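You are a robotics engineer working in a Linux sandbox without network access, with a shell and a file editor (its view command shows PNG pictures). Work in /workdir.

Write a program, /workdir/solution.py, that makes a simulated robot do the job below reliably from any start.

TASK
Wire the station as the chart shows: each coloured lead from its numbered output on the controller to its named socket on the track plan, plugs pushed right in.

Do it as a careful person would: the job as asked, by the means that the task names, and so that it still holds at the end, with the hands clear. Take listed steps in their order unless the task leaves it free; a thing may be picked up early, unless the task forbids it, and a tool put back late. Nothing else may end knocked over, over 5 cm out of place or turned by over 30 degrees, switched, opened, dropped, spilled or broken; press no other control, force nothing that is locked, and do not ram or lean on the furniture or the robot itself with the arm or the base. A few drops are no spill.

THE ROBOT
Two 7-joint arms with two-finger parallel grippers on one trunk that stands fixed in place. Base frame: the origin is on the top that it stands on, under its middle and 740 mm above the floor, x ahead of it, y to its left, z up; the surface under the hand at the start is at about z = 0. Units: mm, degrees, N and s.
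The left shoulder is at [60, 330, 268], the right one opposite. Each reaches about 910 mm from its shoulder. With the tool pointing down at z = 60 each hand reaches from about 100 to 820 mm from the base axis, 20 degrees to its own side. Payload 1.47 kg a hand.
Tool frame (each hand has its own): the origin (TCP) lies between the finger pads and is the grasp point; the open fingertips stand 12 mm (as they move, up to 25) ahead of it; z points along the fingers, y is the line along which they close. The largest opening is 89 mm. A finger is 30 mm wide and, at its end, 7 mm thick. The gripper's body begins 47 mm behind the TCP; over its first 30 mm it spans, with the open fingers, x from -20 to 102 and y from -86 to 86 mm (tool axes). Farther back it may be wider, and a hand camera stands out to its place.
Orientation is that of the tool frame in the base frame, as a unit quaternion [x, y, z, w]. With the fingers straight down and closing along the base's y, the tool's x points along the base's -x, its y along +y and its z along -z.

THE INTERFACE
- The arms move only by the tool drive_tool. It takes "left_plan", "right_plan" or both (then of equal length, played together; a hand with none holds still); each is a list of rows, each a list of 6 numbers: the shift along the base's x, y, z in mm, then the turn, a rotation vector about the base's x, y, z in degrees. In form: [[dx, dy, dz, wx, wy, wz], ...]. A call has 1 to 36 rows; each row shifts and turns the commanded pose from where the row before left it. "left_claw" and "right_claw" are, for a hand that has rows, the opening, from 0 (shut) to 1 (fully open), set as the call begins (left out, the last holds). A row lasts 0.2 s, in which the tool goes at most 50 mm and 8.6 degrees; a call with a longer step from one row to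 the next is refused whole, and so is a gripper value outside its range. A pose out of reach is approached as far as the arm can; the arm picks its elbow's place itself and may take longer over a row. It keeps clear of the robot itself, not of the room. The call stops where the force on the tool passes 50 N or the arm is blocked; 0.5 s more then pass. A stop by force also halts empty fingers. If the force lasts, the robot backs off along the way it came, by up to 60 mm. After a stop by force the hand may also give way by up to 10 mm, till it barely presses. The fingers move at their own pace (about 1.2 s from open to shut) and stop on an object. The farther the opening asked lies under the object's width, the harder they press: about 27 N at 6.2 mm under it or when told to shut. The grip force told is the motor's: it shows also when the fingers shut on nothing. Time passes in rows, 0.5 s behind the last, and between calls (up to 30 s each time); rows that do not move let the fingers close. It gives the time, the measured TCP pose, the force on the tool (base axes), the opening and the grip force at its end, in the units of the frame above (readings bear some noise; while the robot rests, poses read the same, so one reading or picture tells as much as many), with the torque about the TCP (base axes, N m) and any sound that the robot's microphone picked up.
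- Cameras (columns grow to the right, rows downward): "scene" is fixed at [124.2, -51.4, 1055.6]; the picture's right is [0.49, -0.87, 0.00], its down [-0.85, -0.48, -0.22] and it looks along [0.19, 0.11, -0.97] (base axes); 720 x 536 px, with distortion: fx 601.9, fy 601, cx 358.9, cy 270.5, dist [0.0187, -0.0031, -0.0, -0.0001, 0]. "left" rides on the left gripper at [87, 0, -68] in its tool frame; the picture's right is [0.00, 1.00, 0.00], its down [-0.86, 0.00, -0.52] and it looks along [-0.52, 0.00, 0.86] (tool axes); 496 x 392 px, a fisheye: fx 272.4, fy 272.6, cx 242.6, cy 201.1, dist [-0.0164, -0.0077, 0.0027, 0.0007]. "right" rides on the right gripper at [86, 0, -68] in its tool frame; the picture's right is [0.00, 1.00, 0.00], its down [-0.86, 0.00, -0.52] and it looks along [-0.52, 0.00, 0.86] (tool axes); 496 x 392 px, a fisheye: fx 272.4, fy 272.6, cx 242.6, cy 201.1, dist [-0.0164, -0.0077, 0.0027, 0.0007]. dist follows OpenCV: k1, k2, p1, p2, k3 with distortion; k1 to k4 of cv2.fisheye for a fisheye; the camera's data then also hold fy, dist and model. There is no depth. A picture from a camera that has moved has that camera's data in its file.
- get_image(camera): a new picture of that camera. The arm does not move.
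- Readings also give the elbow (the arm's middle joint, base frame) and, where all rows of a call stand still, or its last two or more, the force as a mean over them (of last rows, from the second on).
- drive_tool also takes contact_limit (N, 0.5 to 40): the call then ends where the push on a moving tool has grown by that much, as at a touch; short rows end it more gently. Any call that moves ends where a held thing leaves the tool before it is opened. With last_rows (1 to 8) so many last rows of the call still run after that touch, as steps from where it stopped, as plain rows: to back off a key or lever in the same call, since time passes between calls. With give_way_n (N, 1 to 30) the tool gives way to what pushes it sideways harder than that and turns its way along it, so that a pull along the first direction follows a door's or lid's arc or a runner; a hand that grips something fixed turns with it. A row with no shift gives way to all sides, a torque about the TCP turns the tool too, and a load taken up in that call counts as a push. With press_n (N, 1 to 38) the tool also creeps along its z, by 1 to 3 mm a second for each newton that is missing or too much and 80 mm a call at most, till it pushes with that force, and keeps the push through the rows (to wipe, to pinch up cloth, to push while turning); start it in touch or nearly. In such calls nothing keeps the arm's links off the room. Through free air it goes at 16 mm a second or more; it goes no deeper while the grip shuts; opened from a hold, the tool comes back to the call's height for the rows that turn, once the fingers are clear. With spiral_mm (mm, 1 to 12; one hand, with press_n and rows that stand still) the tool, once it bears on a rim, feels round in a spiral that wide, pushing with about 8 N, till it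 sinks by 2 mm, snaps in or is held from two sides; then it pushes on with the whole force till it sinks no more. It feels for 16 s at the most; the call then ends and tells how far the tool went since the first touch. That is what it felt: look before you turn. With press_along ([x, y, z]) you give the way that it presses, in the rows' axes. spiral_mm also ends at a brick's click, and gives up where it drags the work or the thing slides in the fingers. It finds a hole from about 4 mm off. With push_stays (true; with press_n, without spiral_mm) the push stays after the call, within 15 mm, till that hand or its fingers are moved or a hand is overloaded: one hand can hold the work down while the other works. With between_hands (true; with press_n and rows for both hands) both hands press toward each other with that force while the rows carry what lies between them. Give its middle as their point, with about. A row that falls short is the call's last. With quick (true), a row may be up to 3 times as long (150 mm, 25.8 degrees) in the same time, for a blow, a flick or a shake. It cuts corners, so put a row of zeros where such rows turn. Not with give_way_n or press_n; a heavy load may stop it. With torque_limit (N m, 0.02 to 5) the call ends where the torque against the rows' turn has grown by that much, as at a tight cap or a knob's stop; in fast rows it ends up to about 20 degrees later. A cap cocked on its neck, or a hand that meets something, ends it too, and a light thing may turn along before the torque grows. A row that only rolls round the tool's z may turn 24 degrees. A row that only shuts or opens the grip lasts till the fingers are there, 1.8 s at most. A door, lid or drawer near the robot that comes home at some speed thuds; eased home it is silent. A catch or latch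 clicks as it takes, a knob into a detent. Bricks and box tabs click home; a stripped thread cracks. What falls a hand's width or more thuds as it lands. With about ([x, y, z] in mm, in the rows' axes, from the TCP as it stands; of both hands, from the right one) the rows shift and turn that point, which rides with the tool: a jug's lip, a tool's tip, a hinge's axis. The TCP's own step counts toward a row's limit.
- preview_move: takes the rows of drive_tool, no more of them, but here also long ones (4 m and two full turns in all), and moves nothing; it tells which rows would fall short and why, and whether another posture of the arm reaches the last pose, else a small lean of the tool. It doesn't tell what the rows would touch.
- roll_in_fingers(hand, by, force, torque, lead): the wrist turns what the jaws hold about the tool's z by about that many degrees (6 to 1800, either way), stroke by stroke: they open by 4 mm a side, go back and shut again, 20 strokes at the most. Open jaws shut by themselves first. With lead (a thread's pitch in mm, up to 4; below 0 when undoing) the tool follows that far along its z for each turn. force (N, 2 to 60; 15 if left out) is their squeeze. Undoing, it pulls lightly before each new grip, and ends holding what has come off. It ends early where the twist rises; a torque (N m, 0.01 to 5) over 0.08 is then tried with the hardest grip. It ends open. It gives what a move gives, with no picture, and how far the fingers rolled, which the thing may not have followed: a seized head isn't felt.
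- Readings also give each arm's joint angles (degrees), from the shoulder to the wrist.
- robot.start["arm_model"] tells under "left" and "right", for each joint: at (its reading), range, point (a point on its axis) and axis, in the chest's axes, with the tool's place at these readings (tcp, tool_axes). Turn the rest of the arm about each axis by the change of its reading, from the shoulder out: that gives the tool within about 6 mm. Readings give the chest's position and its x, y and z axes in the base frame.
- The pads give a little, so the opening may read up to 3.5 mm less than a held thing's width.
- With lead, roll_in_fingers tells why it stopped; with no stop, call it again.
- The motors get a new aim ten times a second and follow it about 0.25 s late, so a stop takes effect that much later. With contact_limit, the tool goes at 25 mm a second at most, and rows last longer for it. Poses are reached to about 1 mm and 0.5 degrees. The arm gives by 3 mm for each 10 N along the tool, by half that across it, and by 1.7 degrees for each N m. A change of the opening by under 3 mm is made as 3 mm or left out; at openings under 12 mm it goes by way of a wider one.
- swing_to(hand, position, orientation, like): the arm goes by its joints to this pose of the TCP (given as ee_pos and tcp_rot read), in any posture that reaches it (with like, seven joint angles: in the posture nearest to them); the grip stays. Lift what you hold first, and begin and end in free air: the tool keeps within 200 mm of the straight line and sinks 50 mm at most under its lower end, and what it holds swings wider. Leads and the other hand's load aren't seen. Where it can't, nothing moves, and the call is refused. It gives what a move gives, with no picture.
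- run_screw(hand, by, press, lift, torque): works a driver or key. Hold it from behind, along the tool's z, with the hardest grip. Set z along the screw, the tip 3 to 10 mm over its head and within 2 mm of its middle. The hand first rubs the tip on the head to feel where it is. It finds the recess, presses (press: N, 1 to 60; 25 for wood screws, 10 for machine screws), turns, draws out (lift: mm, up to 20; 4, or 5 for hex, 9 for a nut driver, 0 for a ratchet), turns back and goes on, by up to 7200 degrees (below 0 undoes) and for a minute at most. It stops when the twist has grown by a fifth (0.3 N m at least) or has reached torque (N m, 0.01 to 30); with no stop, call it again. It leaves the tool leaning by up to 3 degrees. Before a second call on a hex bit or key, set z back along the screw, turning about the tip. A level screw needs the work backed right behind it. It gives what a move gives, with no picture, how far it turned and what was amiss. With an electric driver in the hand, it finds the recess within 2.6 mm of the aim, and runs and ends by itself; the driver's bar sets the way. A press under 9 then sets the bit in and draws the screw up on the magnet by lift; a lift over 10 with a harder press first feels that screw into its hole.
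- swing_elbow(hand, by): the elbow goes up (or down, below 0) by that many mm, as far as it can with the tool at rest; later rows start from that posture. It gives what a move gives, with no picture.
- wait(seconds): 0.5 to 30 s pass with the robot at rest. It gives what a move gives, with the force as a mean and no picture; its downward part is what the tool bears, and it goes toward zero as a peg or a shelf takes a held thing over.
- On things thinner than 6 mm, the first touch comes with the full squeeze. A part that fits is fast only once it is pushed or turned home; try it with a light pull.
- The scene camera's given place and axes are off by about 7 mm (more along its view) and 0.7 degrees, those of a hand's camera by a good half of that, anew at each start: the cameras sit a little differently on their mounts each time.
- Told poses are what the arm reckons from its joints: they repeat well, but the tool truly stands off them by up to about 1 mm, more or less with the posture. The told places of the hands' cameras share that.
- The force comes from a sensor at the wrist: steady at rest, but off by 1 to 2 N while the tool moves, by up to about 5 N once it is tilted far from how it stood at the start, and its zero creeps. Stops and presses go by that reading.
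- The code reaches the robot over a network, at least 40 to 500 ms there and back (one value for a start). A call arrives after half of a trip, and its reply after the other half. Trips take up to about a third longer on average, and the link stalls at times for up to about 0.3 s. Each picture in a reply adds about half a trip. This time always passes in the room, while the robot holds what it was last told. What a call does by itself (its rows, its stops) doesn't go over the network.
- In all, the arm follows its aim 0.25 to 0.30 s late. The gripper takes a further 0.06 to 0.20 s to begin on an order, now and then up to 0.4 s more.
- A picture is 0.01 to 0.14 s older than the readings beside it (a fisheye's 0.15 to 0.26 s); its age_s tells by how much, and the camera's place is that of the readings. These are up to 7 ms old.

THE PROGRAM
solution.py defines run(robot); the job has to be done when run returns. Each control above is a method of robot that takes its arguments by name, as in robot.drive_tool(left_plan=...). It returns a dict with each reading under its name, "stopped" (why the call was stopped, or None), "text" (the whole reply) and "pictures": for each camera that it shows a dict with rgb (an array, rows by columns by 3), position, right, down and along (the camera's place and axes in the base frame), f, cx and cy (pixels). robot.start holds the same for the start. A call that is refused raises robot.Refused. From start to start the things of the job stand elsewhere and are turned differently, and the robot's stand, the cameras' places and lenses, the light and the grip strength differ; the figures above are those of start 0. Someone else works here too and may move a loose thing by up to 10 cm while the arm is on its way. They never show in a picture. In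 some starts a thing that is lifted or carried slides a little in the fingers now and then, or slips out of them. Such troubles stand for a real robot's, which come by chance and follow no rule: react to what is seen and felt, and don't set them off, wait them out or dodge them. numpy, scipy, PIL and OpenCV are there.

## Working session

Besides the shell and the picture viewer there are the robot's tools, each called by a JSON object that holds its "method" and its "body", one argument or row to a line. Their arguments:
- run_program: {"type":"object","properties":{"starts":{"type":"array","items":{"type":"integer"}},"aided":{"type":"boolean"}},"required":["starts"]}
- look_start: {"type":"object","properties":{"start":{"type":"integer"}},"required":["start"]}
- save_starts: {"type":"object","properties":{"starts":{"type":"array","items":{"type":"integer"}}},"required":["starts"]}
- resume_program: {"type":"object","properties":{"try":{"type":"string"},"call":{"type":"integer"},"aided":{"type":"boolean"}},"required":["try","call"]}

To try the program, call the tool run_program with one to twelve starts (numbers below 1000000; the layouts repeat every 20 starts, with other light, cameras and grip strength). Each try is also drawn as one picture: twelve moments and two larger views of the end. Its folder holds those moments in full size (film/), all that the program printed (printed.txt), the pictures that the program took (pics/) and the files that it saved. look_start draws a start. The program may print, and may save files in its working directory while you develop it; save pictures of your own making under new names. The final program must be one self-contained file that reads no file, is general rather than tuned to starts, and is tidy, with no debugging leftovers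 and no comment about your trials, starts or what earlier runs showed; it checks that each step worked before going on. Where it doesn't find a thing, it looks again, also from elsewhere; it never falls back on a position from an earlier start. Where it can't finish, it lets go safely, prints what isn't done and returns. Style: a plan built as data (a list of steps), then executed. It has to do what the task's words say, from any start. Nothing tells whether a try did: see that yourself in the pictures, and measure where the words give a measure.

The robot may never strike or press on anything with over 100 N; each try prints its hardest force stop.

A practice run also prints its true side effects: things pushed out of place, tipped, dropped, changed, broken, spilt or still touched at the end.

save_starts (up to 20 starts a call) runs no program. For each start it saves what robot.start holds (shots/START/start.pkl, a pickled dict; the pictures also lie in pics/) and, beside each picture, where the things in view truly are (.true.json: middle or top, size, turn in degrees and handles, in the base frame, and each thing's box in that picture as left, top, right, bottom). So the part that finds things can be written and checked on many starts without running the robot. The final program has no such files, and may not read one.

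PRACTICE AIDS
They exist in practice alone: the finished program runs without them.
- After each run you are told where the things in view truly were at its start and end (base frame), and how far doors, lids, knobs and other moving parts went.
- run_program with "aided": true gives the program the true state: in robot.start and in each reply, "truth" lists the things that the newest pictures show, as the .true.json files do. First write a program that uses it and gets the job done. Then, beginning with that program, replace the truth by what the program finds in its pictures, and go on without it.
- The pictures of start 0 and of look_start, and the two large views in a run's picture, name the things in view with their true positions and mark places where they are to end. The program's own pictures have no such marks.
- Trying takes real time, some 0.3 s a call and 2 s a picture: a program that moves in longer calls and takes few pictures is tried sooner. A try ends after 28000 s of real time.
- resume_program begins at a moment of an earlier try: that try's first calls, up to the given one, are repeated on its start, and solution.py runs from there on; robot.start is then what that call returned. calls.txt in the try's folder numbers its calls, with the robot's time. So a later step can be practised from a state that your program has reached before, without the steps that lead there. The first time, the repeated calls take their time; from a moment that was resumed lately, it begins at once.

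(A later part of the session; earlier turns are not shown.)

```bash
cd /workdir/dev; cat src/22_chart.py src/25_room.py src/30_arm.py
```

```text
# ---------------------------------------------------------------- reading the chart

def chart_frame(station):
    """About where the chart leans behind the station: z runs up its face."""
    return Pose(station.to_base([250, 0, 90]), station.axes @ turn("y", 30))


def bar_ends(likeness):
    """The left and right end of the long coloured bar in a picture of the chart, or None."""
    _, labels, stats, _ = cv2.connectedComponentsWithStats(np.uint8(likeness > 0.5))
    for label, (left, _, width, height, area) in enumerate(stats):
        if 140 < width < 240 and height < 35 and area > 4 * width:
            rows, columns = np.nonzero(labels == label)
            line = np.polyfit(columns, rows, 1)
            return [(column, np.polyval(line, column)) for column in (left, left + width - 1)]
    return None


def cut_out(ink):
    left, top, width, height = cv2.boundingRect(np.uint8(ink > 0.5))
    if min(width, height) < 4:
        raise Trouble("a word of the chart does not show")
    return ink[top:top + height, left:left + width]


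def lettered(word):
    """A word in narrow, bold capitals."""
    letters = []
    for letter in word:
        drawn = cut_out(np.float32(cv2.putText(np.zeros((80, 80), np.uint8), letter, (10, 60), 0, 2, 1, 10)))
        letters.append(np.pad(cv2.resize(drawn, ({"I": 9, "M": 33, "W": 33}.get(letter, 20), 48)), ((0, 0), (1, 2))))
    return cut_out(np.hstack(letters))


def word_likeness(word, other):
    """Up to 1 for two words of the same shape and proportions."""
    shapes = [cv2.resize(ink, (60, 20), interpolation=cv2.INTER_AREA) for ink in (word, other)]
    shapes = [(cv2.GaussianBlur(shape, (0, 0), 1.5) - cv2.GaussianBlur(shape, (0, 0), 5)).ravel() for shape in shapes]
    return np.corrcoef(shapes)[0, 1] - abs(np.log(word.shape[1] * other.shape[0] / (word.shape[0] * other.shape[1])))


def read_chart(view, station):
    """For each colour, its output and its socket on the plan."""
    grid = level_grid(np.array([-150, 0, 0]), 190, 300, 1.0)[..., [2, 1, 0]] * -1
    flat = view.sample(view.rgb, chart_frame(station).to_base(grid))
    bars = {colour: bar_ends(colour_likeness(flat, colour)) for colour in TINTS}
    if None in bars.values():
        raise Trouble("not all bars of the chart show")
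    ends = np.array(list(bars.values()))
    heights = ends[..., 1].mean(1)
    rows = np.round((heights - heights.min()) / np.median(np.diff(np.sort(heights)))).astype(int)
    readings = []
    for numbers in (rows + first for first in (1, 2) if rows.max() + first <= len(OUTPUTS)):
        straight = np.array([[(0, 60 * number), (380, 60 * number)] for number in numbers], float)
        chart = cv2.warpPerspective(flat.mean(2), cv2.findHomography(ends.reshape(-1, 2), straight.reshape(-1, 2))[0], (560, 460))
        patches = [chart[60 * row + 22:60 * row + 72, 395:545] for row in range(len(OUTPUTS))]
        words = [cut_out(np.float32(ramp(patch, np.percentile(patch, 80), patch.min()))) for patch in patches]
        likenesses = np.array([[word_likeness(word, lettered(name)) for name in PLAN_SOCKETS] for word in words])
        lines, names = linear_sum_assignment(-likenesses)
        colours = dict(zip(numbers, bars))
        readings.append((likenesses[lines, names].min(), {
            colours.get(line + 1, "white"): (f"output {line + 1}", list(PLAN_SOCKETS)[name]) for line, name in zip(lines, names)}))
        note("chart", likenesses[lines, names].round(2), (likenesses[lines, names] - np.sort(likenesses, 1)[:, -2]).round(2))
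    sureness, wiring = max(readings, key=lambda reading: reading[0], default=(0, {}))
    if sureness < 0.1 or len(wiring) < len(COLOURS):
        raise Trouble("the chart cannot be read")
    return wiring


# ---------------------------------------------------------------- kinematics and clearance

class Chain:
    """An arm's kinematics, for arrays of postures."""

    def __init__(self, start, hand):
        model = start["arm_model"][hand]
        chest = Pose(np.array(start["chest position"]), np.array(start["chest axes"]).T)
        self.zero = np.array(model["at"])
        self.low, self.high = np.array(model["range"]).T
        self.points = chest.to_base(model["point"])
        self.spins = np.array([unit(chest.axes @ axis) for axis in model["axis"]])
        self.crosses = np.array([np.cross(np.eye(3), axis) for axis in self.spins])
        self.tool = Pose(chest.to_base(model["tcp"]), chest.axes @ np.array(model["tool_axes"]).T)

    def forward(self, joints):
        """The tool's pose, and a point and the direction of each joint's axis."""
        angles = np.radians(joints - self.zero)[..., None, None]
        turns = np.eye(3) + np.sin(angles) * self.crosses + (1 - np.cos(angles)) * (self.crosses @ self.crosses)
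        axes, shift, points, spins = np.zeros(joints.shape[:-1] + (3, 3)) + np.eye(3), 0, [], []
        for index, (point, spin) in enumerate(zip(self.points, self.spins)):
            points.append(axes @ point + shift)
            spins.append(axes @ spin)
            axes = axes @ turns[..., index, :, :]
            shift = points[-1] - axes @ point
        return Pose(axes @ self.tool.at + shift, axes @ self.tool.axes), np.stack(points, -2), np.stack(spins, -2)

    def rates(self, joints):
        """The tool's pose, and for each joint how fast it shifts (in 300 mm) and turns the tool."""
        tool, points, spins = self.forward(joints)
        return tool, np.concatenate([np.cross(spins, tool.at[..., None, :] - points) / 300, spins], -1)

    def solve(self, joints, goal, rounds):
        """The joints that reach a pose by the least motion, as the arm itself picks them, and whether they do."""
        for _ in range(rounds):
            tool, rates = self.rates(joints)
            twist = np.cross(tool.axes, goal.axes, axis=-2).sum(-1) / 2
            error = np.concatenate([(goal.at - tool.at) / 300, twist], -1)
            change = rates @ np.linalg.solve(rates.swapaxes(-1, -2) @ rates + 1e-3 * np.eye(6), error[..., None])
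            joints = np.clip(joints + np.clip(np.degrees(change[..., 0]), -25, 25), self.low, self.high)
        return joints, (np.linalg.norm(error, axis=-1) < 0.02) & ((tool.axes * goal.axes).sum((-1, -2)) > 2)

    def follow(self, joints, stances):
        """The postures along a path of stances (its steps on the first axis), and whether all are reached."""
        postures, reached = [], True
        for stance in stances:
            joints, fine = self.solve(joints, tool_pose(stance), 3)
            postures.append(joints)
            reached = reached & fine
        return np.array(postures), reached

    def swayed(self, joints):
        """Postures with the elbow a little to one side, then to the other, as the arm may come to stand."""
        sway = 11 * np.linalg.svd(self.rates(joints)[1])[0][..., -1]
        return np.vstack([joints + sway, joints - sway])

    def strain(self, joints):
        """0 in an easy posture, 1 at a joint's limit or where the arm can hardly move some way."""
        rates = self.rates(joints)[1]
        agility = np.sqrt(np.abs(np.linalg.det(rates.swapaxes(-1, -2) @ rates)))
        slack = np.minimum(joints - self.low, self.high - joints).min(-1)
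        return np.maximum(ramp(slack, 22, 3), ramp(agility, 0.6, 0.1))

    def links(self, joints):
        """The tool's pose, and the middles of the balls (of LINK_RADII) that cover the arm's links."""
        tool, points, spins = self.forward(joints)
        shoulder, upper, elbow, wrist, flange = (points[..., index, :] for index in (1, 2, 3, 4, 6))
        bend = wrist + ((elbow - wrist) * spins[..., 4, :]).sum(-1, keepdims=True) * spins[..., 4, :]
        balls = [shoulder + (upper - shoulder) * share for share in (0.3, 0.65)] + [elbow]
        balls += [bend + (wrist - bend) * share for share in (0.1, 0.33, 0.56, 0.78, 1)]
        balls += [flange - tool.axes[..., 2] * back for back in (97, 50, 5)]
        return tool, np.stack(balls, -2)


LINK_RADII = np.array([60, 60, 75, 55, 50, 50, 55, 60, 46, 44, 42])


def hand_balls(opening):
    """Rows of x, y, z (tool axes), radius and wanted room, for balls that cover the hand."""
    gap, balls = opening / 2, []
    for side in (-1, 1):
        balls += [(x, side * (gap + 3.5), FINGERTIP - 3.5, 3, 2) for x in (-11.5, 0, 11.5)]
        balls += [(x, side * (gap + 11), z, 3, 3) for x in (-12.5, 12.5) for z in (9, -4, -17)]
        balls += [(0, side * (gap + 7), z, 7, 3) for z in (4, -12)]
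        balls += [(0, side * (gap + y), z, 13, 6) for y, z in ((18, -32), (38, -52), (38, -70))]
        balls += [(0, side * y, z, radius, 8) for y, z, radius in ((12, -67, 22), (27, -90, 28), (16, -122, 37))]
        balls += [(x, side * 9, z, 9, 10) for x, z in ((95, -68), (107, -83), (79, -74))]
    return np.array(balls + [(88, 0, -92, 14, 10), (62, 0, -106, 12, 10)], float)


def block(frame, low, high, rounding=0.0):
    """An obstacle as one row: middle, axes, half sizes and rounding."""
    low, high = np.array(low, float), np.array(high, float)
    return np.r_[frame.to_base((low + high) / 2), frame.axes.ravel(), (high - low) / 2, rounding]


def furniture(station):
    """What stands round the arms: table, equipment, chart, walls, the clutter at both ends, and the camera's mast."""
    boom = Pose(np.array([0.0, 0, 110]), turn("y", -15))
    return [block(station, low, high) for low, high in (
        ((-900, -900, -99), (900, 900, 0)), BOARD, CONTROLLER, TRACK_PLAN, ((248, -295, 0), (420, 295, 90)),
        ((420, -900, 0), (500, 900, 900)), ((225, -900, 635), (420, 900, 900)), ((-900, -900, 0), (900, -715, 900)),
        ((-200, -780, 0), (300, -470, 120)), ((-200, 445, 0), (300, 900, 35)))] + [
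        block(chart_frame(station), (0, -255, 0), (30, 255, 300)), block(boom, (-35, -35, 0), (35, 35, 650)),
        block(BASE, (-50, -50, 0), (50, 50, 70)), block(BASE, (0, -35, 0), (88, 35, 125))]


def plug_block(plug):
    sleeve = SLEEVE * (plug.pitch > 70)
    return block(plug.frame, (-HALF_BODY - sleeve, -HALF_WIDTH, -HALF_WIDTH), (HALF_BODY, HALF_WIDTH, HALF_WIDTH))


def cord_block(plug):
    """Where the cord of a seated plug rises."""
    return block(plug.frame, (-HALF_BODY - 65, 0, 0), (0, 0, 0))


def clearances(points, blocks):
    """How far each point lies from the nearest block."""
    points, nearest = points.astype(np.float32), np.inf
    for row in np.array(blocks, np.float32):
        outside = np.maximum(np.abs((points - row[:3]) @ row[3:12].reshape(3, 3)) - row[12:15], 0)
        nearest = np.minimum(nearest, np.sqrt(np.einsum("...i,...i", outside, outside)) - row[15])
    return nearest


def hand_crowding(tool, opening, blocks):
    """0 where the hand has room to spare, 1 or more where it touches a block."""
    balls = hand_balls(opening)
    room = clearances(tool.to_base(balls[:, :3]), blocks) - balls[:, 3]
    return np.maximum(1 - room / balls[:, 4], 0).max(-1)


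def cord_nearness(tool, cords):
    """About how many of some cords the shut hand may catch on."""
    balls = hand_balls(2 * HALF_WIDTH)
    centres = tool.to_base(balls[:, :3])
    return sum(ramp((clearances(centres, [cord]) - balls[:, 3]).min(-1), 25, -10) for cord in cords)


def arm_crowding(chain, joints, blocks):
    """The same for the links, also among themselves."""
    tool, links = chain.links(joints)
    room = (clearances(links, blocks) - LINK_RADII).min(-1)
    ends = np.concatenate([links[..., 6:, :], tool.to_base([(0, 0, -85), (0, 0, -15), (90, 0, -78)])], -2)
    column = chain.points[0] - np.outer([0, 80, 160, 230], UP)
    trunk = np.concatenate([links[..., :2, :], np.broadcast_to(column, joints.shape[:-1] + (4, 3))], -2)
    apart = np.linalg.norm(ends[..., None, :] - trunk[..., None, :, :], axis=-1).min(-1)
    own_room = (apart - 65 - np.r_[LINK_RADII[6:], 55, 35, 28]).min(-1)
    return np.maximum(1 - np.minimum(room, own_room) / 30, 0)


def penalty(*levels):
    """A cost that grows with each level and bars any that reaches 1."""
    return sum(np.where(level < 1, level ** 2, np.inf) for level in levels)


# ---------------------------------------------------------------- the arms

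PARKED = np.array([50.0, -40, -55, 120, -30, 95, -130])  # the wide side of the shoulder is turned from the board
FOOT_RADIUS = 86.0  # the robot lets a hand no nearer to the axis of an arm's foot
FELL_SHORT = "the arm fell short"
SEEDS = np.random.default_rng(0).uniform([-50, -60, -70, 70, -120, 20, -170], [110, 30, 70, 160, 120, 130, 170], (90, 7))


def rows_between(start, goal, speed):
    """Equal rows from one pose to another; speed 1 is nearly the most that a row allows."""
    step = start.step_to(goal)
    count = int(np.ceil(max(np.linalg.norm(step[:3]) / 46, np.linalg.norm(step[3:]) / 8.2, 1e-6) / speed))
    return [step / count] * count


class Arm:
    """One arm with its hand and camera. `aim` is the commanded pose, `pose` the measured one."""

    def __init__(self, robot, hand):
        self.robot, self.hand, self.side = robot, hand, SIDE[hand]
        self.chain = Chain(robot.start, hand)
        self.foot = self.chain.points[0] * [1, 1, 0]
        self.mount, self.grey = np.zeros(6), np.full(3, 100.0)
        self.station = Pose(np.array([180.0, 30, 0]), np.eye(3))  # the nearest it can stand, until it has been seen
        self.snapped = False
        self.read(robot.start)
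        self.aim = self.pose

    def read(self, reply):
        self.pose = Pose(np.array(reply[f"{self.hand}_ee_pos"], float),
                         Rotation.from_quat(reply[f"{self.hand}_tcp_rot"]).as_matrix())
        self.joints = np.array(reply[f"{self.hand}_joint angles"], float)
        self.opening = reply[f"{self.hand}_opening"]
        self.stopped = reply["stopped"] or (FELL_SHORT if "out of reach" in reply["text"] else None)
        self.snapped |= "snap" in reply["text"].partition("heard:")[2].split("\n")[0]

    def call(self, control, **arguments):
        try:
            self.read(control(**arguments))
        except self.robot.Refused as refusal:
            raise Refusal(f"the {self.hand} arm refuses a move: {refusal}") from None

    @property
    def holds_plug(self):
        """Whether the fingers stand as wide as a plug is over its faces or over its edges."""
        return 10 < self.opening < 13.5 or 16.7 < self.opening < 17.7

    def drive(self, rows, opening=None, **options):
        """Play rows; returns why they were not played to the end, or None."""
        if opening is not None:
            options[f"{self.hand}_claw"] = min(opening / 89, 1.0)
        for first in range(0, len(rows), 36):
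            part = rows[first:first + 36]
            self.call(self.robot.drive_tool, **{f"{self.hand}_plan": np.array(part).tolist()}, **options)
            for row in part:
                self.aim = self.aim.stepped(row)
            if self.stopped or np.linalg.norm(self.aim.at - self.pose.at) > 8:
                self.aim = self.pose
                return self.stopped or FELL_SHORT
        return None

    def shift(self, by, speed, **options):
        return self.drive(rows_between(self.aim, Pose(self.aim.at + by, self.aim.axes), speed), **options)

    def move(self, *stances, speed=1.0, **options):
        goals = [tool_pose(stance) for stance in stances]
        legs = zip([self.aim] + goals, goals)
        return self.drive([row for start, goal in legs for row in rows_between(start, goal, speed)], **options)

    def can_pass(self, stances):
        """Whether the robot's own checks let the tool go through some stances."""
        goals = [tool_pose(stance) for stance in stances]
        rows = [start.step_to(goal).tolist() for start, goal in zip([self.aim] + goals, goals)]
        with suppress(self.robot.Refused):
            return f"{self.hand} hand would fall short" not in self.robot.preview_move(**{f"{self.hand}_plan": rows})
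        return False

    def settle(self, stance):
        """Take up what the tool still lacks of a stance."""
        lack = stance[:3] - self.pose.at
        if np.linalg.norm(lack) > 0.6:
            self.drive([np.r_[np.clip(lack, -3, 3), 0, 0, 0], np.zeros(6)])

    def grip(self, opening):
        self.drive([np.zeros(6)], opening)

    def take_plug(self):
        self.grip(0)
        if self.opening < HALF_WIDTH:
            raise Missing("there is no plug between the fingers")
        if not self.holds_plug:
            raise Trouble("the fingers did not close squarely on the plug")

    def swing(self, joints):
        goal = self.chain.forward(joints)[0]
        self.call(self.robot.swing_to, hand=self.hand, position=goal.at.tolist(), like=joints.tolist(),
                  orientation=Rotation.from_matrix(goal.axes).as_quat().tolist())
        self.aim = self.pose if self.stopped else goal
        if self.stopped:
            raise Trouble(f"the {self.hand} arm was stopped on its way")

    def look(self):
        self.call(self.robot.wait, seconds=0.5)  # pictures lag behind the readings
        picture = self.robot.get_image(camera=self.hand)["pictures"][self.hand]
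        return View(picture, self.pose, self.opening, self.mount, self.grey)

    def blocks(self, joints):
        """This arm in a posture, as obstacles for the other one."""
        tool, links = self.chain.links(joints)
        housing = self.chain.points[1] - self.side * 75 * self.chain.forward(joints)[2][1]
        balls = [*zip(links, LINK_RADII), (housing, 65), (tool.to_base([20, 0, -60]), 100)]
        return [block(BASE, at, at, radius + 25) for at, radius in balls] + [block(BASE, self.foot, self.chain.points[0], 95)]

    def posture_cost(self, joints, blocks):
        return penalty(arm_crowding(self.chain, joints, blocks), self.chain.strain(joints))

    def postures(self, stance, blocks, count):
        """Different postures that reach a stance, the roomiest first, and their costs."""
        joints, reached = self.chain.solve(np.vstack([self.joints, SEEDS]), tool_pose(stance), 25)
        joints = joints[reached]
        costs = self.posture_cost(joints, blocks) + (np.abs(joints - self.joints) / 500).sum(-1) ** 2 / 3
        chosen = []
        for index in np.argsort(costs):
            if np.isfinite(costs[index]) and all(np.abs(joints[index] - joints[other]).max() > 18 for other in chosen):
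                chosen.append(index)
        return joints[chosen[:count]], costs[chosen[:count]]

    def way_to(self, goal, blocks, spread):
        """Postures between which the joints can move evenly to a goal, straying by about a spread, and touch nothing."""
        def crowding(joints):
            hand = hand_crowding(self.chain.forward(joints)[0], self.opening, blocks)
            return np.maximum(hand, arm_crowding(self.chain, joints, blocks))

        first, last = np.maximum(crowding(np.array([self.joints, goal])) + 0.05, 0.7)
        allowed = np.maximum(np.linspace(first, min(first, 1) - first + 0.5, 24), max(min(first, 1), last))[:, None]
        vias = (self.joints + goal) / 2 + np.random.default_rng(spread).normal(0, spread, (1 + 6 * spread, 7))
        vias = np.clip(vias, self.chain.low + 8, self.chain.high - 8)
        path = np.concatenate([np.linspace(self.joints, vias, 12), np.linspace(vias, goal, 12)])
        length = np.linalg.norm(np.diff(self.chain.links(path)[1], axis=0), axis=-1).sum(0).max(-1)
        costs = np.where((crowding(path) <= allowed).all(0), length, np.inf)
        if np.isinf(costs.min()):
            raise Refusal("the way is not free")
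        return [vias[costs.argmin()], goal] if spread else [goal]

    def travel(self, goal, blocks):
        """Bring the empty hand to a posture, by ever wider ways until one is free."""
        for spread in (0, 15, 35, 60):
            with suppress(Refusal):
                for via in self.way_to(goal, blocks, spread):
                    pieces = int(np.ceil((np.abs(via - self.joints) / [50, 50, 50, 50, 70, 70, 120]).max()))
                    for joints in np.linspace(self.joints, via, pieces + 1)[1:]:
                        self.swing(joints)
                return
        raise Refusal(f"the {self.hand} arm finds no free way")
```

```bash
cd /workdir/dev; cat src/35_route.py; sed -n 1,330p src/50_job.py
```

```text
# ---------------------------------------------------------------- planning how to take a plug and where to bring it

# The angle from the fingers to the pin. The hand leans back to pick a plug up and forward to plug it in.
PLUGGING_SLANTS = (20, 25, 30, 35, 42)
LAYING_SLANTS = (35, 55, 75, 90, -90, -70)
# How far the hand may be yawed from a plug. The closing fingers turn the plug square to them.
LYING_SKEWS = (0, -10, 10, -20, 20, -30, 30)
STANDING_SKEWS = tuple(range(-180, 180, 30))
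CARRY_HEIGHT = 155.0
ARCH_HEIGHT = 250.0  # here the fingers clear a cord that stands upright between two plugs
RELEASE_OPENING = 23.0


@dataclass
class Hold:
    """Where a plug's middle is in tool axes, and its slant."""
    centre: np.ndarray
    slant: float

    @classmethod
    def ideal(cls, slant):
        """Held so that one corner of the fingertips clears the board, and the other the socket."""
        upward, _, ahead = turn("y", abs(slant)).T
        front, rear = np.array([HALF_FINGER, 0, FINGERTIP]), np.array([-HALF_FINGER, 0, FINGERTIP])
        centre = (front @ ahead + 4 - HALF_BODY) * ahead + (rear @ upward + HALF_WIDTH - 1) * upward
        return cls(centre * [np.sign(slant), 1, 1], slant)

    def stance_for(self, plug):
        """The stance that puts the held plug where another one is."""
        lean = np.sign(self.slant) * (90 - plug.pitch) - self.slant
        return stance_with(self.centre, plug.centre, plug.yaw + 180 * (self.slant < 0), lean)

    def plug(self, tool):
        yaw, lean = tool.stance[3:]
        pitch = 90 - np.sign(self.slant) * (lean + self.slant)
        return Plug(tool.to_base(self.centre), yaw + 180 * (self.slant < 0), pitch)


@dataclass
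class Route:
    """How an arm takes a plug: its posture over the plug, the slant, and how far the hand is yawed from the plug."""
    cost: float
    arm: Arm
    plug: Plug
    posture: np.ndarray
    slant: float
    skew: float


def off_square(skew):
    return abs((skew + 45) % 90 - 45)


def grip_opening(skew):
    return 22 + 0.3 * off_square(skew)


def lifted(stance, height=CARRY_HEIGHT):
    return raised(stance, np.maximum(height - stance[..., 2], 0))


def drawn_back(stance):
    return stance - np.r_[tool_pose(stance).axes[:, 2] * 40, 0, 0]


def carry_path(start, ends):
    """Up, across and down, from a stance to each of several."""
    ends = ends.copy()
    ends[..., 3] = start[3] + wrapped(ends[..., 3] - start[3])
    start = np.broadcast_to(start, ends.shape)
    return np.concatenate([np.linspace(start, lifted(start), 4)[1:], np.linspace(lifted(start), lifted(ends), 15)[1:],
                           np.linspace(lifted(ends), ends, 4)[1:]])


def delivery_costs(arm, joints, start, ends, blocks, cords):
    """The cost of carrying a plug to each end stance (columns) from each posture at the start (rows)."""
    path = carry_path(start, ends)
    postures, reached = arm.chain.follow(np.repeat(joints[:, None], len(ends), 1), path)
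    hand = hand_crowding(tool_pose(path[2:]), RELEASE_OPENING, blocks).max(0)
    snags = 0.5 * cord_nearness(tool_pose(ends), cords)
    twist = np.abs(wrapped(ends[:, 3] - start[3])) / 181
    costs = arm.posture_cost(postures, blocks)
    return np.where(reached, costs.max(0) + costs[-1] + snags + penalty(hand, twist), np.inf)


def routes(arm, plug, goals, slants, blocks, cords):
    """The best route for each slant that can bring a plug to one of some goals (all in station axes)."""
    skews = LYING_SKEWS if plug.pitch < 70 else STANDING_SKEWS
    for slant in slants:
        hold = Hold.ideal(slant)
        starts = [hold.stance_for(replace(plug, yaw=plug.yaw + skew).to_base(arm.station)) for skew in skews]
        grip_costs = [penalty(hand_crowding(tool_pose(raised(start, [1, 15])), grip_opening(skew), blocks).max())
                      + (off_square(skew) / 25) ** 2 + 0.5 * cord_nearness(tool_pose(start), cords)
                      for skew, start in zip(skews, starts)]
        ends = np.array([hold.stance_for(goal.to_base(arm.station)) for goal in goals])
        roomy = hand_crowding(tool_pose(ends), RELEASE_OPENING, blocks) < 1
        ends, scores = ends[roomy], np.array([goal.score for goal in goals])[roomy]
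        for choice in np.argsort(grip_costs):
            if not np.isfinite(grip_costs[choice]) or not len(ends):
                break
            start = starts[choice]
            joints, costs = arm.postures(start, blocks, 8)
            if len(joints):
                deliveries = delivery_costs(arm, arm.chain.swayed(joints), start, ends, blocks, cords) - scores
                costs = costs + np.maximum(*np.split(deliveries, 2)).min(1) + grip_costs[choice]
                if np.isfinite(costs.min()):
                    above = arm.chain.follow(joints[costs.argmin()], np.linspace(start, lifted(start), 4))[0][-1]
                    yield Route(costs.min(), arm, plug, above, slant, skews[choice])
                    break


# ---------------------------------------------------------------- the job

SEARCH_PLACES = [Plug(np.array([x, y, BOARD_TOP]), 0.0) for x, y in (
    (50, 0), (40, 200), (40, -200), (40, 380), (40, -380), (150, 200), (150, -200), (-110, 170), (-110, -170))]
ELSEWHERE = np.array([(0, 0, 0), (-30, 25, 15), (20, -30, 0), (-25, -25, 30)])
LOW_VIEWPOINTS = [(x, side * y, -side * yaw) for x, y, yaw in ((150, 270, 90), (20, 250, 65), (-90, 130, 35), (-110, 40, 0))
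                  for side in (1, -1)]
HOPS = ((0, 0), (-2.5, 0), (-0.5, 2.3), (-0.5, -2.3), (2.5, 0), (-5, 0), (5, 0), (-3, 2.3), (-3, -2.3))
# A cord hangs as its plugs are turned. Near these yaws the slack stays off the other sockets.
TIDY_YAWS = {**dict.fromkeys(OUTPUTS, 15),
             "LAMPS": -45, "WEST": -45, "LOOP": -90, "MAIN": -10, "YARD": -75, "EAST": -60, "SIGNAL": 45}
CLEAR_SCORE = 0.7
FIRM_PUSH = 25
PROUD_HEIGHT = 2.0
SNAP_HEIGHT = 5.0  # a plug that stands higher over its seat snaps when it is pushed home
CORD_REACH = 275.0
DETOUR_COST = 2.0


class Job:
    """What is known of the station, and the steps of wiring it. Plugs are kept in station axes."""

    def __init__(self, robot):
        self.arms = [Arm(robot, hand) for hand in SIDE]
        self.doubt = (-85, 85)  # how far to either side the station may stand from where the arms take it to be
        self.wiring = {}
        self.loose = {colour: [] for colour in COLOURS}
        self.seated = {colour: {} for colour in COLOURS}
        self.proud = {}  # by colour and socket, how high each plug shows that does not look right in
        self.doubtful = set()  # the sockets whose plug is to be pushed again however it looks
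        self.hidden = set()  # the sockets whose plug does not show but was felt in place
        self.pressed = Counter()  # by socket, how often its plug was felt in place and pushed again
        self.attempt = 0
        self.tried = Counter()

    # ---- moving about

    def obstacles(self, arm, but=None, parked=False):
        blocks = [row for aside in self.doubt for row in furniture(arm.station.stepped(np.r_[0, aside, np.zeros(4)]))]
        for colour in COLOURS:
            blocks += [plug_block(plug.to_base(arm.station))
                       for plug in [*self.loose[colour], *self.seated[colour].values()] if plug is not but]
        for other in self.arms:
            if other is not arm:
                blocks += other.blocks(PARKED if parked else other.joints)
        return blocks + [block(BASE, arm.foot, arm.foot + 70 * UP, FOOT_RADIUS)]

    def cords(self, arm, but=None):
        return [cord_block(plug.to_base(arm.station))
                for plugs in self.seated.values() for plug in plugs.values() if plug is not but]

    def airspace(self, arm):
        """The obstacles of a travelling hand, which also stays over the cords."""
        return self.obstacles(arm) + self.cords(arm) + [block(arm.station, (-60, -460, 0), (230, 460, 105))]

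    def has_room(self, arm, stances):
        """Whether an arm can follow some stances with its links clear of everything."""
        postures, reached = arm.chain.follow(arm.joints, stances)
        return reached and np.isfinite(arm.posture_cost(postures, self.obstacles(arm))).all()

    def park(self, arm):
        if np.abs(arm.joints - PARKED).max() > 10:
            arm.travel(PARKED, self.airspace(arm))

    def make_way(self, arm):
        for other in self.arms:
            if other is not arm:
                self.park(other)

    def look_from(self, arm, at, yaws, lean):
        """A view with the camera near a point (station axes), at the most comfortable of some yaws."""
        self.make_way(arm)
        blocks, choices = self.airspace(arm), []
        for shift in np.roll(ELSEWHERE, -self.attempt, 0):
            for yaw in yaws:
                stance = stance_with(CAMERA, arm.station.to_base(at + shift), arm.station.yaw + yaw, lean)
                if hand_crowding(tool_pose(stance), arm.opening, blocks) < 1:
                    choices += zip(*arm.postures(stance, blocks, 1))
            if choices:
                with suppress(Refusal):
                    arm.travel(min(choices, key=lambda choice: choice[1])[0], blocks)
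                    return arm.look()
        raise Trouble(f"the {arm.hand} camera cannot get to its viewpoint")

    def nearer_first(self, y):
        return sorted(self.arms, key=lambda arm: -arm.side * y)

    def look_down(self, arms, x, y):
        """A view of the board round a point; if need be from farther ahead, or by the second arm."""
        for arm, ahead in itertools.product(arms, (10, 55, 100)):
            with suppress(Trouble):
                at = (np.clip(x + ahead, -110, 160), y, 230)
                return self.look_from(arm, at, arm.side * np.array([0, 30, 60, 90]), 15).within(arm.station)
        raise Trouble("no camera can get over the plug")

    # ---- looking

    def locate_station(self, arm):
        """Find the station, and learn how the camera sits on its mount and how it renders colours."""
        side = arm.side
        if arm.opening < 88:
            arm.grip(89)
        views = [self.look_from(arm, (110, side * 60 - 30, 400), [side * 10], 15)]
        station = find_station(views[0])
        if station is None:
            raise Trouble("the station is not in view")
        for other in self.arms if len(self.doubt) > 1 else [arm]:
            other.station = station
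        self.doubt = (0,)
        for x, y, z, yaw, lean in ((70, 40, 270, 70, 10), (80, 130, 250, -15, 35), (-20, -130, 250, 20, -15)):
            views.append(self.look_from(arm, (x, side * y, z), [side * yaw], lean))
        arm.mount, arm.station = calibrate(views, station)
        arm.grey = board_grey(views[0].remounted(arm.mount), arm.station)
        note("station", arm.station.at.round(1), "%.2f" % arm.station.yaw, arm.mount.round(2))

    def lookalikes(self, arm, colour):
        """What has a lead's colour but is no loose plug: its seated end, and the white feet of the arms."""
        feet = [box_corners(arm.station.to_local(other.foot + 27 * UP), 60, 30) for other in self.arms]
        return feet + [box_corners(plug.centre + 4 * UP, 9, 19) for plug in self.seated[colour].values()]

    def locate_leads(self, arm):
        """Find the plugs on an arm's side of the board."""
        near = np.array([30, arm.side * 300, 260])
        views = [self.look_from(arm, near, [arm.side * 30], 15).within(arm.station)]
        for colour in COLOURS:
            found = self.loose[colour] + find_plugs(views, colour, near, 170, 2, self.lookalikes(arm, colour))
            best = sorted(found, key=lambda plug: -plug.score)[:2]
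            self.loose[colour] = sorted(best, key=lambda plug: abs(plug.centre[1]))
        arm.grip(0)

    def study_chart(self):
        arm = self.arms[(self.attempt + 1) % 2]
        self.wiring = read_chart(self.look_from(arm, (50, 0, 385), [0], -42), arm.station)

    def plugs_near(self, guess, colour):
        """The loose plugs of a colour round a guess, seen from both of its sides; the clear and near ones first."""
        arms = self.nearer_first(guess.centre[1])
        spots = sorted(guess.frame.to_base([(0, -65, 0), (0, 65, 0)]), key=lambda spot: arms[0].side * spot[1])
        views = [self.look_down(arms, x, y) for x, y, _ in spots]
        found = find_plugs(views, colour, guess.centre, 160, 2 - len(self.seated[colour]), self.lookalikes(arms[0], colour))
        for plug in found:
            if distance(plug, guess) < 10:  # the earlier sight of it counts too
                plug.score = max(plug.score, (plug.score + guess.score) / 2)
        return sorted(found, key=lambda plug: (plug.score < CLEAR_SCORE, distance(plug, guess)))

    def sight(self, colour):
        """A loose plug of a lead, looked for first where one was last. A faint one serves if no clear one shows."""
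        known, sightings = self.loose[colour], []
        for guess in known + sorted(SEARCH_PLACES, key=partial(distance, (known + SEARCH_PLACES)[0])):
            found = self.plugs_near(guess, colour)
            if found and (distance(found[0], guess) > 45 or abs(np.sin(np.radians(found[0].yaw - guess.yaw))) > 0.6):
                guess = found[0]
                found = self.plugs_near(guess, colour)
            if found:
                sightings.append(found + [plug for plug in known if distance(plug, guess) > 100])
                if found[0].score >= CLEAR_SCORE:
                    break
        if not sightings:
            raise Trouble(f"no loose {colour} plug shows")
        self.loose[colour] = max(sightings, key=lambda plugs: plugs[0].score)[:2 - len(self.seated[colour])]
        return self.loose[colour][0]

    def low_views(self):
        """Views of the boxes from all round, each by the nearer arm that can get there."""
        views = []
        for x, y, yaw in LOW_VIEWPOINTS[::2] + LOW_VIEWPOINTS[1::2]:
            for arm in self.nearer_first(y):
                with suppress(Trouble):
                    views.append(self.look_from(arm, (x, y, 190), [yaw], -30).within(arm.station))
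                    break
        if len(views) < len(LOW_VIEWPOINTS) / 2:
            raise Trouble("too few viewpoints can be reached")
        return views

    def inspect(self):
        """See whether every plug that was pushed in still stands in its socket, and right in."""
        self.proud = {}
        plugs = {(colour, socket): plug for colour in COLOURS for socket, plug in self.seated[colour].items()}
        heights = standing_heights(self.low_views(), plugs)
        note("  seated?", {key[1]: float(height) for key, height in heights.items()})
        for (colour, socket), height in heights.items():
            excused = socket in self.hidden and np.isinf(height)
            if socket in self.doubtful or (height >= PROUD_HEIGHT + 0.5 * (self.pressed[socket] > 1) and not excused):
                self.proud[colour, socket] = max(height, PROUD_HEIGHT)

    # ---- handling a plug

    def best_route(self, plug, goals, slants):
        """The easiest route, shunning what was tried before in this step."""
        found = [replace(route, cost=route.cost + self.tried[arm] / 2 + self.tried[arm, route.slant]) for arm in self.arms
                 for route in routes(arm, plug, goals, slants, self.obstacles(arm, plug, parked=True), self.cords(arm, plug))]
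        note(' | '.join('%s %.2f s%d k%d' % (r.arm.hand[0], r.cost, r.slant, r.skew) for r in sorted(found, key=lambda r: r.cost)[:4]))
        return min(found, key=lambda route: route.cost, default=None)

    def set_out(self, route):
        """Bring the hand over the plug of a route."""
        self.tried.update([route.arm, (route.arm, route.slant)])
        self.make_way(route.arm)
        route.arm.travel(route.posture, self.airspace(route.arm))

    def reach_down(self, route, stance):
        """Bring the open fingers down to a stance; returns whether they touched the surface there."""
        arm = route.arm
        arm.move(raised(stance, 45), opening=grip_opening(route.skew), speed=0.5)
        arm.move(raised(stance, 14), speed=0.2, contact_limit=5)
        arm.settle(raised(stance, 14))
        touched = arm.move(raised(stance, -3), speed=0.04, contact_limit=3.5)
        if arm.pose.at[2] > stance[2] + 5:
            raise Trouble("the fingers met something over the plug")
        return touched

    def pick(self, route, colour):
        """From over a loose plug, have a close look, go down and take it; returns how it is held."""
        arm, hold, expected = route.arm, Hold.ideal(route.slant), route.plug.to_base(route.arm.station)
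        arm.move(raised(hold.stance_for(replace(expected, yaw=expected.yaw + route.skew)), 55), opening=45, speed=0.5)
        seen = fit_plug([arm.look()], colour, expected, SLIDING)
        note("  close look", (seen.centre - expected.centre).round(1), "%.1f %.2f" % (seen.yaw - expected.yaw, seen.score))
        if seen.score < 0.5 or distance(seen, expected) > 7 or abs(seen.yaw - expected.yaw) > 12:
            raise Trouble(f"the {colour} plug is no longer where it was")
        stance = hold.stance_for(replace(seen, yaw=seen.yaw + route.skew))
        touched = self.reach_down(route, stance)
        corners = arm.station.to_local(arm.pose.to_base([(-HALF_FINGER, 0, FINGERTIP), (HALF_FINGER, 0, FINGERTIP)]))
        higher = (corners[:, 2] - surface_height(route.plug.centre)).min()
        note("  down to", (arm.pose.at - stance[:3]).round(1), "touched" * bool(touched), "%.1f" % higher)
        if touched and abs(higher) < 1.5:  # the surface under the plug is now known by touch
            seen = seen.changed(np.r_[0, 0, higher, 0, 0])
        arm.take_plug()
        return replace(hold, centre=arm.pose.to_local(seen.centre) * [1, 0, 1])

    def carry(self, arm, hold, goals):
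        """Bring the held plug over the goal that is easiest to get to; returns the stance that puts it there."""
        start = arm.aim.stance
        ends = np.array([hold.stance_for(goal.to_base(arm.station)) for goal in goals])
        costs = delivery_costs(arm, arm.joints[None], start, raised(ends, 1.5), self.obstacles(arm), self.cords(arm))[0]
        costs -= [goal.score for goal in goals]
        paths = (carry_path(start, ends[index]) for index in np.argsort(costs)[:6] if np.isfinite(costs[index]))
        path = next((path for path in paths if arm.can_pass([*path, drawn_back(path[-1]), lifted(drawn_back(path[-1]))])), None)
        if path is None:
            raise Trouble("there is no way to carry the plug")
        note("  carry yaw %.0f cost %.2f" % (path[-1][3], costs.min()), "best %.0f" % ends[costs.argmin()][3])
        opening = arm.opening
        if arm.move(*path[:-3], speed=0.7, contact_limit=15) or arm.opening < opening - 2:
            raise Trouble("the plug was lost or held back on its way")
        return path[-1]

    def sighted_seat(self, arm, socket, seat):
        """The stance that seats the held plug, corrected halfway by where the socket shows from over it."""
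        place = arm.station.to_base(SOCKETS[socket])
        spotted = spot_socket(arm.look(), place, socket in PLAN_SOCKETS, 4)
        note("  socket", None if spotted is None else ((spotted - place) @ turn("z", seat[3])).round(1))
        return seat if spotted is None else seat + np.r_[(spotted - place) / 2, 0, 0]

    def push(self, arm, seat, force):
        """Push the held plug down with a force; returns how high over its seat it stays."""
        arm.shift((seat[2] - 22 - arm.aim.at[2]) * UP, 0.03, contact_limit=force)
        note("    push", force, "short %.1f" % (arm.pose.at[2] - seat[2]), ((arm.pose.at - seat[:3]) @ turn("z", seat[3])[:, :2]).round(1), "SNAP" * arm.snapped)
        return arm.pose.at[2] - seat[2]

    def push_home(self, arm, seat):
        """Push the held plug into the socket under it, feeling for the hole in small hops, until it snaps.

        Returns how high over its seat it stays.
        """
        for hop in HOPS:
            over = raised(seat + np.r_[turn("z", seat[3])[:, :2] @ hop, 0, 0], PIN + 5)
            if arm.move(over, speed=0.15, contact_limit=8) == FELL_SHORT:
                break
            arm.settle(over)
            note("  hop", hop)
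            mouth = min(self.push(arm, seat, 3.5), PIN + 1.5)
            self.push(arm, seat, 9)
            entered = arm.snapped or self.push(arm, seat, 16) < mouth - 1.5
            if entered and not arm.snapped:
                self.push(arm, seat, FIRM_PUSH)
            if arm.snapped:
                return self.push(arm, seat, FIRM_PUSH)
            arm.shift((over[2] - arm.aim.at[2]) * UP, 0.1)
            if entered or not arm.holds_plug:
                break
        raise Trouble("the plug does not go in")

    def let_go(self, arm):
        """Open the fingers, draw them off the plug, rise over the cords and shut them, so that they hook none."""
        arm.grip(max(arm.opening, RELEASE_OPENING))
        back = drawn_back(arm.aim.stance)
        for goal in (back, back, lifted(back)):
            if np.linalg.norm(goal[:3] - arm.aim.at) > 3:
                arm.shift(goal[:3] - arm.aim.at, 0.2, contact_limit=6)
        rise = np.linspace(arm.aim.stance, lifted(arm.aim.stance, ARCH_HEIGHT), 5)
        if self.has_room(arm, rise) and not arm.move(rise[-1], speed=0.2, contact_limit=6):
            arm.grip(0)
        note("  let go at %.0f opening %.0f" % (arm.pose.at[2], arm.opening), "NOT SHUT" * (arm.opening > 3))

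    def resting_places(self, colour, plug):
        """Places beside the boxes, off the other leads and within the cord's reach; those near the plug are preferred."""
        places = [Plug(np.array([x, side * y, BOARD_TOP + HALF_WIDTH]), -side * yaw)
                  for side in (-1, 1) for x in (20, 70) for y in (205, 240, 275) for yaw in (0, 40)]
        places = [replace(place, score=-(distance(place, plug) / 250) ** 2) for place in places
                  if all(distance(place, end) < CORD_REACH for end in self.seated[colour].values())]
        leads = [other.along(np.arange(-170, 30, 10)) for plugs in self.loose.values() for other in plugs if other is not plug]
        free = [place for place in places if all(np.linalg.norm(lead - place.centre, axis=1).min() > 24 for lead in leads)]
        return free or places

    def lay_down(self, arm, hold, places):
        """Set the held plug down at one of some places or, if it is held back, under where it got to."""
        with suppress(Trouble):
            self.carry(arm, hold, places)
        arm.shift(-hold.plug(arm.pose).centre[2] * UP, 0.1, contact_limit=3.5)

    @contextmanager
    def holding(self, route, colour):
        """Take a plug; afterwards lay it down, unless it has snapped into a socket, and let go."""
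        arm = route.arm
        self.set_out(route)
        try:
            hold, arm.snapped = self.pick(route, colour), False
            self.loose[colour].remove(route.plug)
            origin = hold.plug(arm.pose.within(arm.station))
            try:
                yield hold
            except Trouble as trouble:
                note("TROUBLE (holding)", trouble)
                if arm.holds_plug:
                    self.lay_down(arm, hold, [origin] + self.resting_places(colour, origin))
                raise
            finally:
                if not arm.snapped:
                    left = hold.plug(arm.pose.within(arm.station))
                    self.loose[colour].insert(0, Plug(np.r_[left.centre[:2], BOARD_TOP], left.yaw))
        finally:
```

```bash
cd /workdir/dev; sed -n 331,800p src/50_job.py; cat dbg.py
```

```text
            self.let_go(arm)

    def move_by_cord(self, plug, places):
        """Take the cord behind a plug that no hand can get at, and lay it at one of some places."""
        cord = replace(plug, centre=plug.along(-35))
        route = self.best_route(cord, places, LAYING_SLANTS)
        if route is None:
            raise Trouble("no hand can take the plug where it lies")
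        arm, hold = route.arm, Hold.ideal(route.slant)
        self.set_out(route)
        try:
            self.reach_down(route, hold.stance_for(replace(cord, yaw=cord.yaw + route.skew).to_base(arm.station)))
            arm.grip(0)
            self.lay_down(arm, hold, places)
        finally:
            self.let_go(arm)

    def route_to(self, colour, goals):
        """A route that brings a plug of a lead to a goal. One that lies awkwardly is first laid elsewhere."""
        for detours in range(3):
            plug = self.sight(colour)
            direct = self.best_route(plug, goals, PLUGGING_SLANTS)
            if direct and (detours == 2 or direct.cost < DETOUR_COST * (1 + detours + self.attempt)):
                return direct
            places = self.resting_places(colour, plug)
            detour = self.best_route(plug, places, LAYING_SLANTS)
            if direct and not (detour and detour.cost + DETOUR_COST < direct.cost):
                return direct
            if detour:
                with self.holding(detour, colour) as hold:
                    self.lay_down(detour.arm, hold, places)
            else:
                self.move_by_cord(plug, places)
        raise Trouble(f"the {colour} plug keeps lying awkwardly")

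    def connect(self, colour, socket):
        """Bring one end of a lead into a socket."""
        note("==", colour, socket)
        if self.attempt in (2, 4):  # the other end may lie better
            self.loose[colour].reverse()
        goals = [replace(seated_plug(socket, TIDY_YAWS[socket] + off), score=-(off / 120) ** 2) for off in range(-180, 180, 15)]
        route = self.route_to(colour, goals)
        with self.holding(route, colour) as hold:
            arm = route.arm
            seat = self.sighted_seat(arm, socket, self.carry(arm, hold, goals))
            if self.push_home(arm, seat) > PROUD_HEIGHT + 0.2:
                self.doubtful.add(socket)
            self.seated[colour][socket] = seated_plug(socket, seat[3] - arm.station.yaw)

    def comb(self, arm, seat, way):
        """With the open fingers astride a plug, slide their tips forward (1) or back (-1) over the surface."""
        start, end = [seat, seat + np.r_[36 * turn("z", seat[3])[:, 0], 0, 0]][::way]
        if self.has_room(arm, [start, end]) and not arm.move(raised(start, 3), speed=0.15, contact_limit=6):
            note("  comb", way)
            self.push(arm, seat, 3)
            arm.shift(0.7 * UP, 0.1)
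            arm.shift(end[:3] - start[:3], 0.1, contact_limit=6)
            arm.shift(6 * UP, 0.1, contact_limit=6)

    def push_again(self, plug, height, way):
        """Comb any cord out from under a standing plug (1: toward the gap) and push it home; returns whether it snapped."""
        route = self.best_route(plug, [replace(plug, yaw=plug.yaw + skew) for skew in STANDING_SKEWS], PLUGGING_SLANTS)
        if route is None:
            raise Trouble("no hand can take the plug where it stands")
        arm, yaw = route.arm, plug.yaw + route.skew
        seat = Hold.ideal(route.slant).stance_for(replace(plug, yaw=yaw).to_base(arm.station))
        stance = raised(seat, height)
        self.set_out(route)
        arm.move(lifted(drawn_back(stance)), opening=RELEASE_OPENING)
        try:
            if not arm.move(drawn_back(stance), stance, speed=0.2, contact_limit=6) and height <= SNAP_HEIGHT:
                faces_gap = (abs(wrapped(yaw)) < 90) == (plug.centre[0] < TRACK_PLAN[0][0])
                self.comb(arm, seat, way if faces_gap else -way)
            if arm.move(stance, speed=0.2, contact_limit=6):
                raise Trouble("the fingers met something over the plug")
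            arm.settle(stance)
            arm.take_plug()
            plug.yaw, arm.snapped = yaw, False
            self.push(arm, seat, FIRM_PUSH)
        finally:
            self.let_go(arm)
        return arm.snapped

    def press(self, colour, socket):
        """Push home a plug that does not look right in. If it may be out and is not felt in place, it counts as loose."""
        note("== press", colour, socket)
        height = self.proud[colour, socket]
        shows = np.isfinite(height)
        try:
            snapped = self.push_again(self.seated[colour][socket], height if shows else 2, (-1) ** self.pressed[socket])
            if shows and height > SNAP_HEIGHT and not snapped:
                raise Trouble("the plug does not go in")
        except Trouble as trouble:
            if height <= SNAP_HEIGHT and not isinstance(trouble, Missing):
                raise
            note("UNSEATED", trouble)
            self.loose[colour].append(self.seated[colour].pop(socket))
            self.hidden.discard(socket)
            del self.pressed[socket]
        else:
            self.pressed[socket] += 1
            if not shows:
                self.hidden.add(socket)
        self.doubtful.discard(socket)

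    # ---- the plans

    def preparation(self):
        plan = []
        for arm in self.arms:
            plan += [Step(f"find the station with the {arm.hand} camera", partial(self.locate_station, arm)),
                     Step(f"find the leads on the {arm.hand}", partial(self.locate_leads, arm))]
        return plan + [Step("read the chart", self.study_chart)]

    def connections(self):
        """The steps still to do: the leads that lie nearest first, and of each its nearer socket first."""
        lying = {colour: (plugs + SEARCH_PLACES)[0].centre for colour, plugs in self.loose.items()}
        return [Step(f"plug the {colour} lead into {socket}", partial(self.connect, colour, socket), tries=6)
                for colour in sorted(self.wiring, key=lambda colour: abs(lying[colour][1]))
                for socket in sorted(self.wiring[colour], key=lambda name: np.linalg.norm(SOCKETS[name] - lying[colour]))
                if socket not in self.seated[colour]]

    def inspection(self):
        return [Step("inspect the plugs", self.inspect)]

    def pressings(self):
        return [Step(f"push the {colour} plug right into {socket}", partial(self.press, colour, socket))
                for colour, socket in self.proud]

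    def ending(self):
        return [Step(f"bring the {arm.hand} hand clear", partial(self.park, arm)) for arm in reversed(self.arms)]

    def execute(self, plan):
        """Do the steps of a plan, each until it works or its tries are spent; returns those that are not done."""
        undone = []
        for step in plan:
            self.tried.clear()
            for self.attempt in range(step.tries):
                try:
                    step.action()
                    break
                except (Trouble, ValueError, cv2.error) as trouble:  # the last two: a picture that yields no fit
                    note("TROUBLE", trouble)
                    print(f"Could not {step.purpose}: {trouble}")
            else:
                undone.append(step)
        return undone


@dataclass
class Step:
    purpose: str
    action: object
    tries: int = 4


def run(robot):
    job = Job(robot)
    undone = job.execute(job.preparation())
    if not undone:
        for _ in range(5):
            job.execute(job.pressings())
            job.execute(job.connections())
            undone = job.execute(job.inspection()) + job.pressings() + job.connections()
            if not undone:
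                break
    undone += job.execute(job.ending())
    print("\n".join(f"Not done: {step.purpose}" for step in undone) or "The station is wired.")
# ---- development logging
import pickle, time as _time, traceback
LOG = []
_log = open('log.pkl', 'wb')
LIMIT = 3200
_trace = open('trace.txt', 'w')
def note(*a):
    print(*a, file=_trace); _trace.flush()
_drive, _look, _swing, _read = Arm.drive, Arm.look, Arm.swing, Arm.read
_N = [0, 0.0]
def _fmt(v): return ' '.join('%.1f' % x for x in v)
def _r(self, reply):
    _read(self, reply); _N[1] = reply['t']; self.text = reply['text']; self.force = np.array(reply[f'{self.hand}_contact_force'], float)
    if _N[1] > LIMIT: raise RuntimeError('practice time limit')
def _d(self, rows, opening=None, **o):
    want = self.aim
    for r in rows: want = want.stepped(r)
    s = _drive(self, rows, opening, **o); _N[0] += -(-len(rows) // 36)
    e = want.step_to(self.pose)
    note('   .%d t%.0f %s n=%d %s at %s err %s/%.1f F %s op %.1f J %s %s' % (_N[0], _N[1], self.hand[0], len(rows), {k: v for k, v in o.items() if k != 'press_along'} or '', _fmt(self.pose.at), _fmt(e[:3]), np.linalg.norm(e[3:]), _fmt(self.force), self.opening, self.joints.round().astype(int).tolist(), (s or '')[:90]))
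    if 'heard' in self.text.lower() and 'snap' not in self.text or 'fell short' in (s or '') or 'left the' in (s or ''): note('      text:', ' '.join(l for l in self.text.split('\n') if not l.startswith(('left_', 'right_', 'chest', 't:')))[:500])
    return s
def _l(self):
    v = _look(self); _N[0] += 2
    LOG.append(0); pickle.dump(dict(hand=self.hand, picture=v.picture, at=v.tool.at, axes=v.tool.axes, opening=v.opening, mount=self.mount.copy(), grey=self.grey.copy(), joints=self.joints, station=(self.station.at, self.station.axes)), _log); _log.flush()
    note('   .%d %s look #%d' % (_N[0], self.hand[0], len(LOG) - 1))
    return v
def _s(self, joints):
    try: _swing(self, joints); _N[0] += 1
    except Trouble as t:
        note('SWING', t, joints.round().astype(int).tolist(), self.stopped); raise
    note('   .%d t%.0f %s swing at %s J %s off %.1f %s' % (_N[0], _N[1], self.hand[0], _fmt(self.pose.at), self.joints.round().astype(int).tolist(), np.abs(joints - self.joints).max(), self.stopped or ''))
Arm.drive, Arm.look, Arm.swing, Arm.read = _d, _l, _s, _r
_run = run
def run(robot):
    try: _run(robot)
    except Exception as e:
        note(traceback.format_exc()); print('EXC', repr(e)[:200])
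    finally:
        print('cpu %.0f t %.0f calls %d' % (_time.process_time(), _N[1], _N[0]))
```

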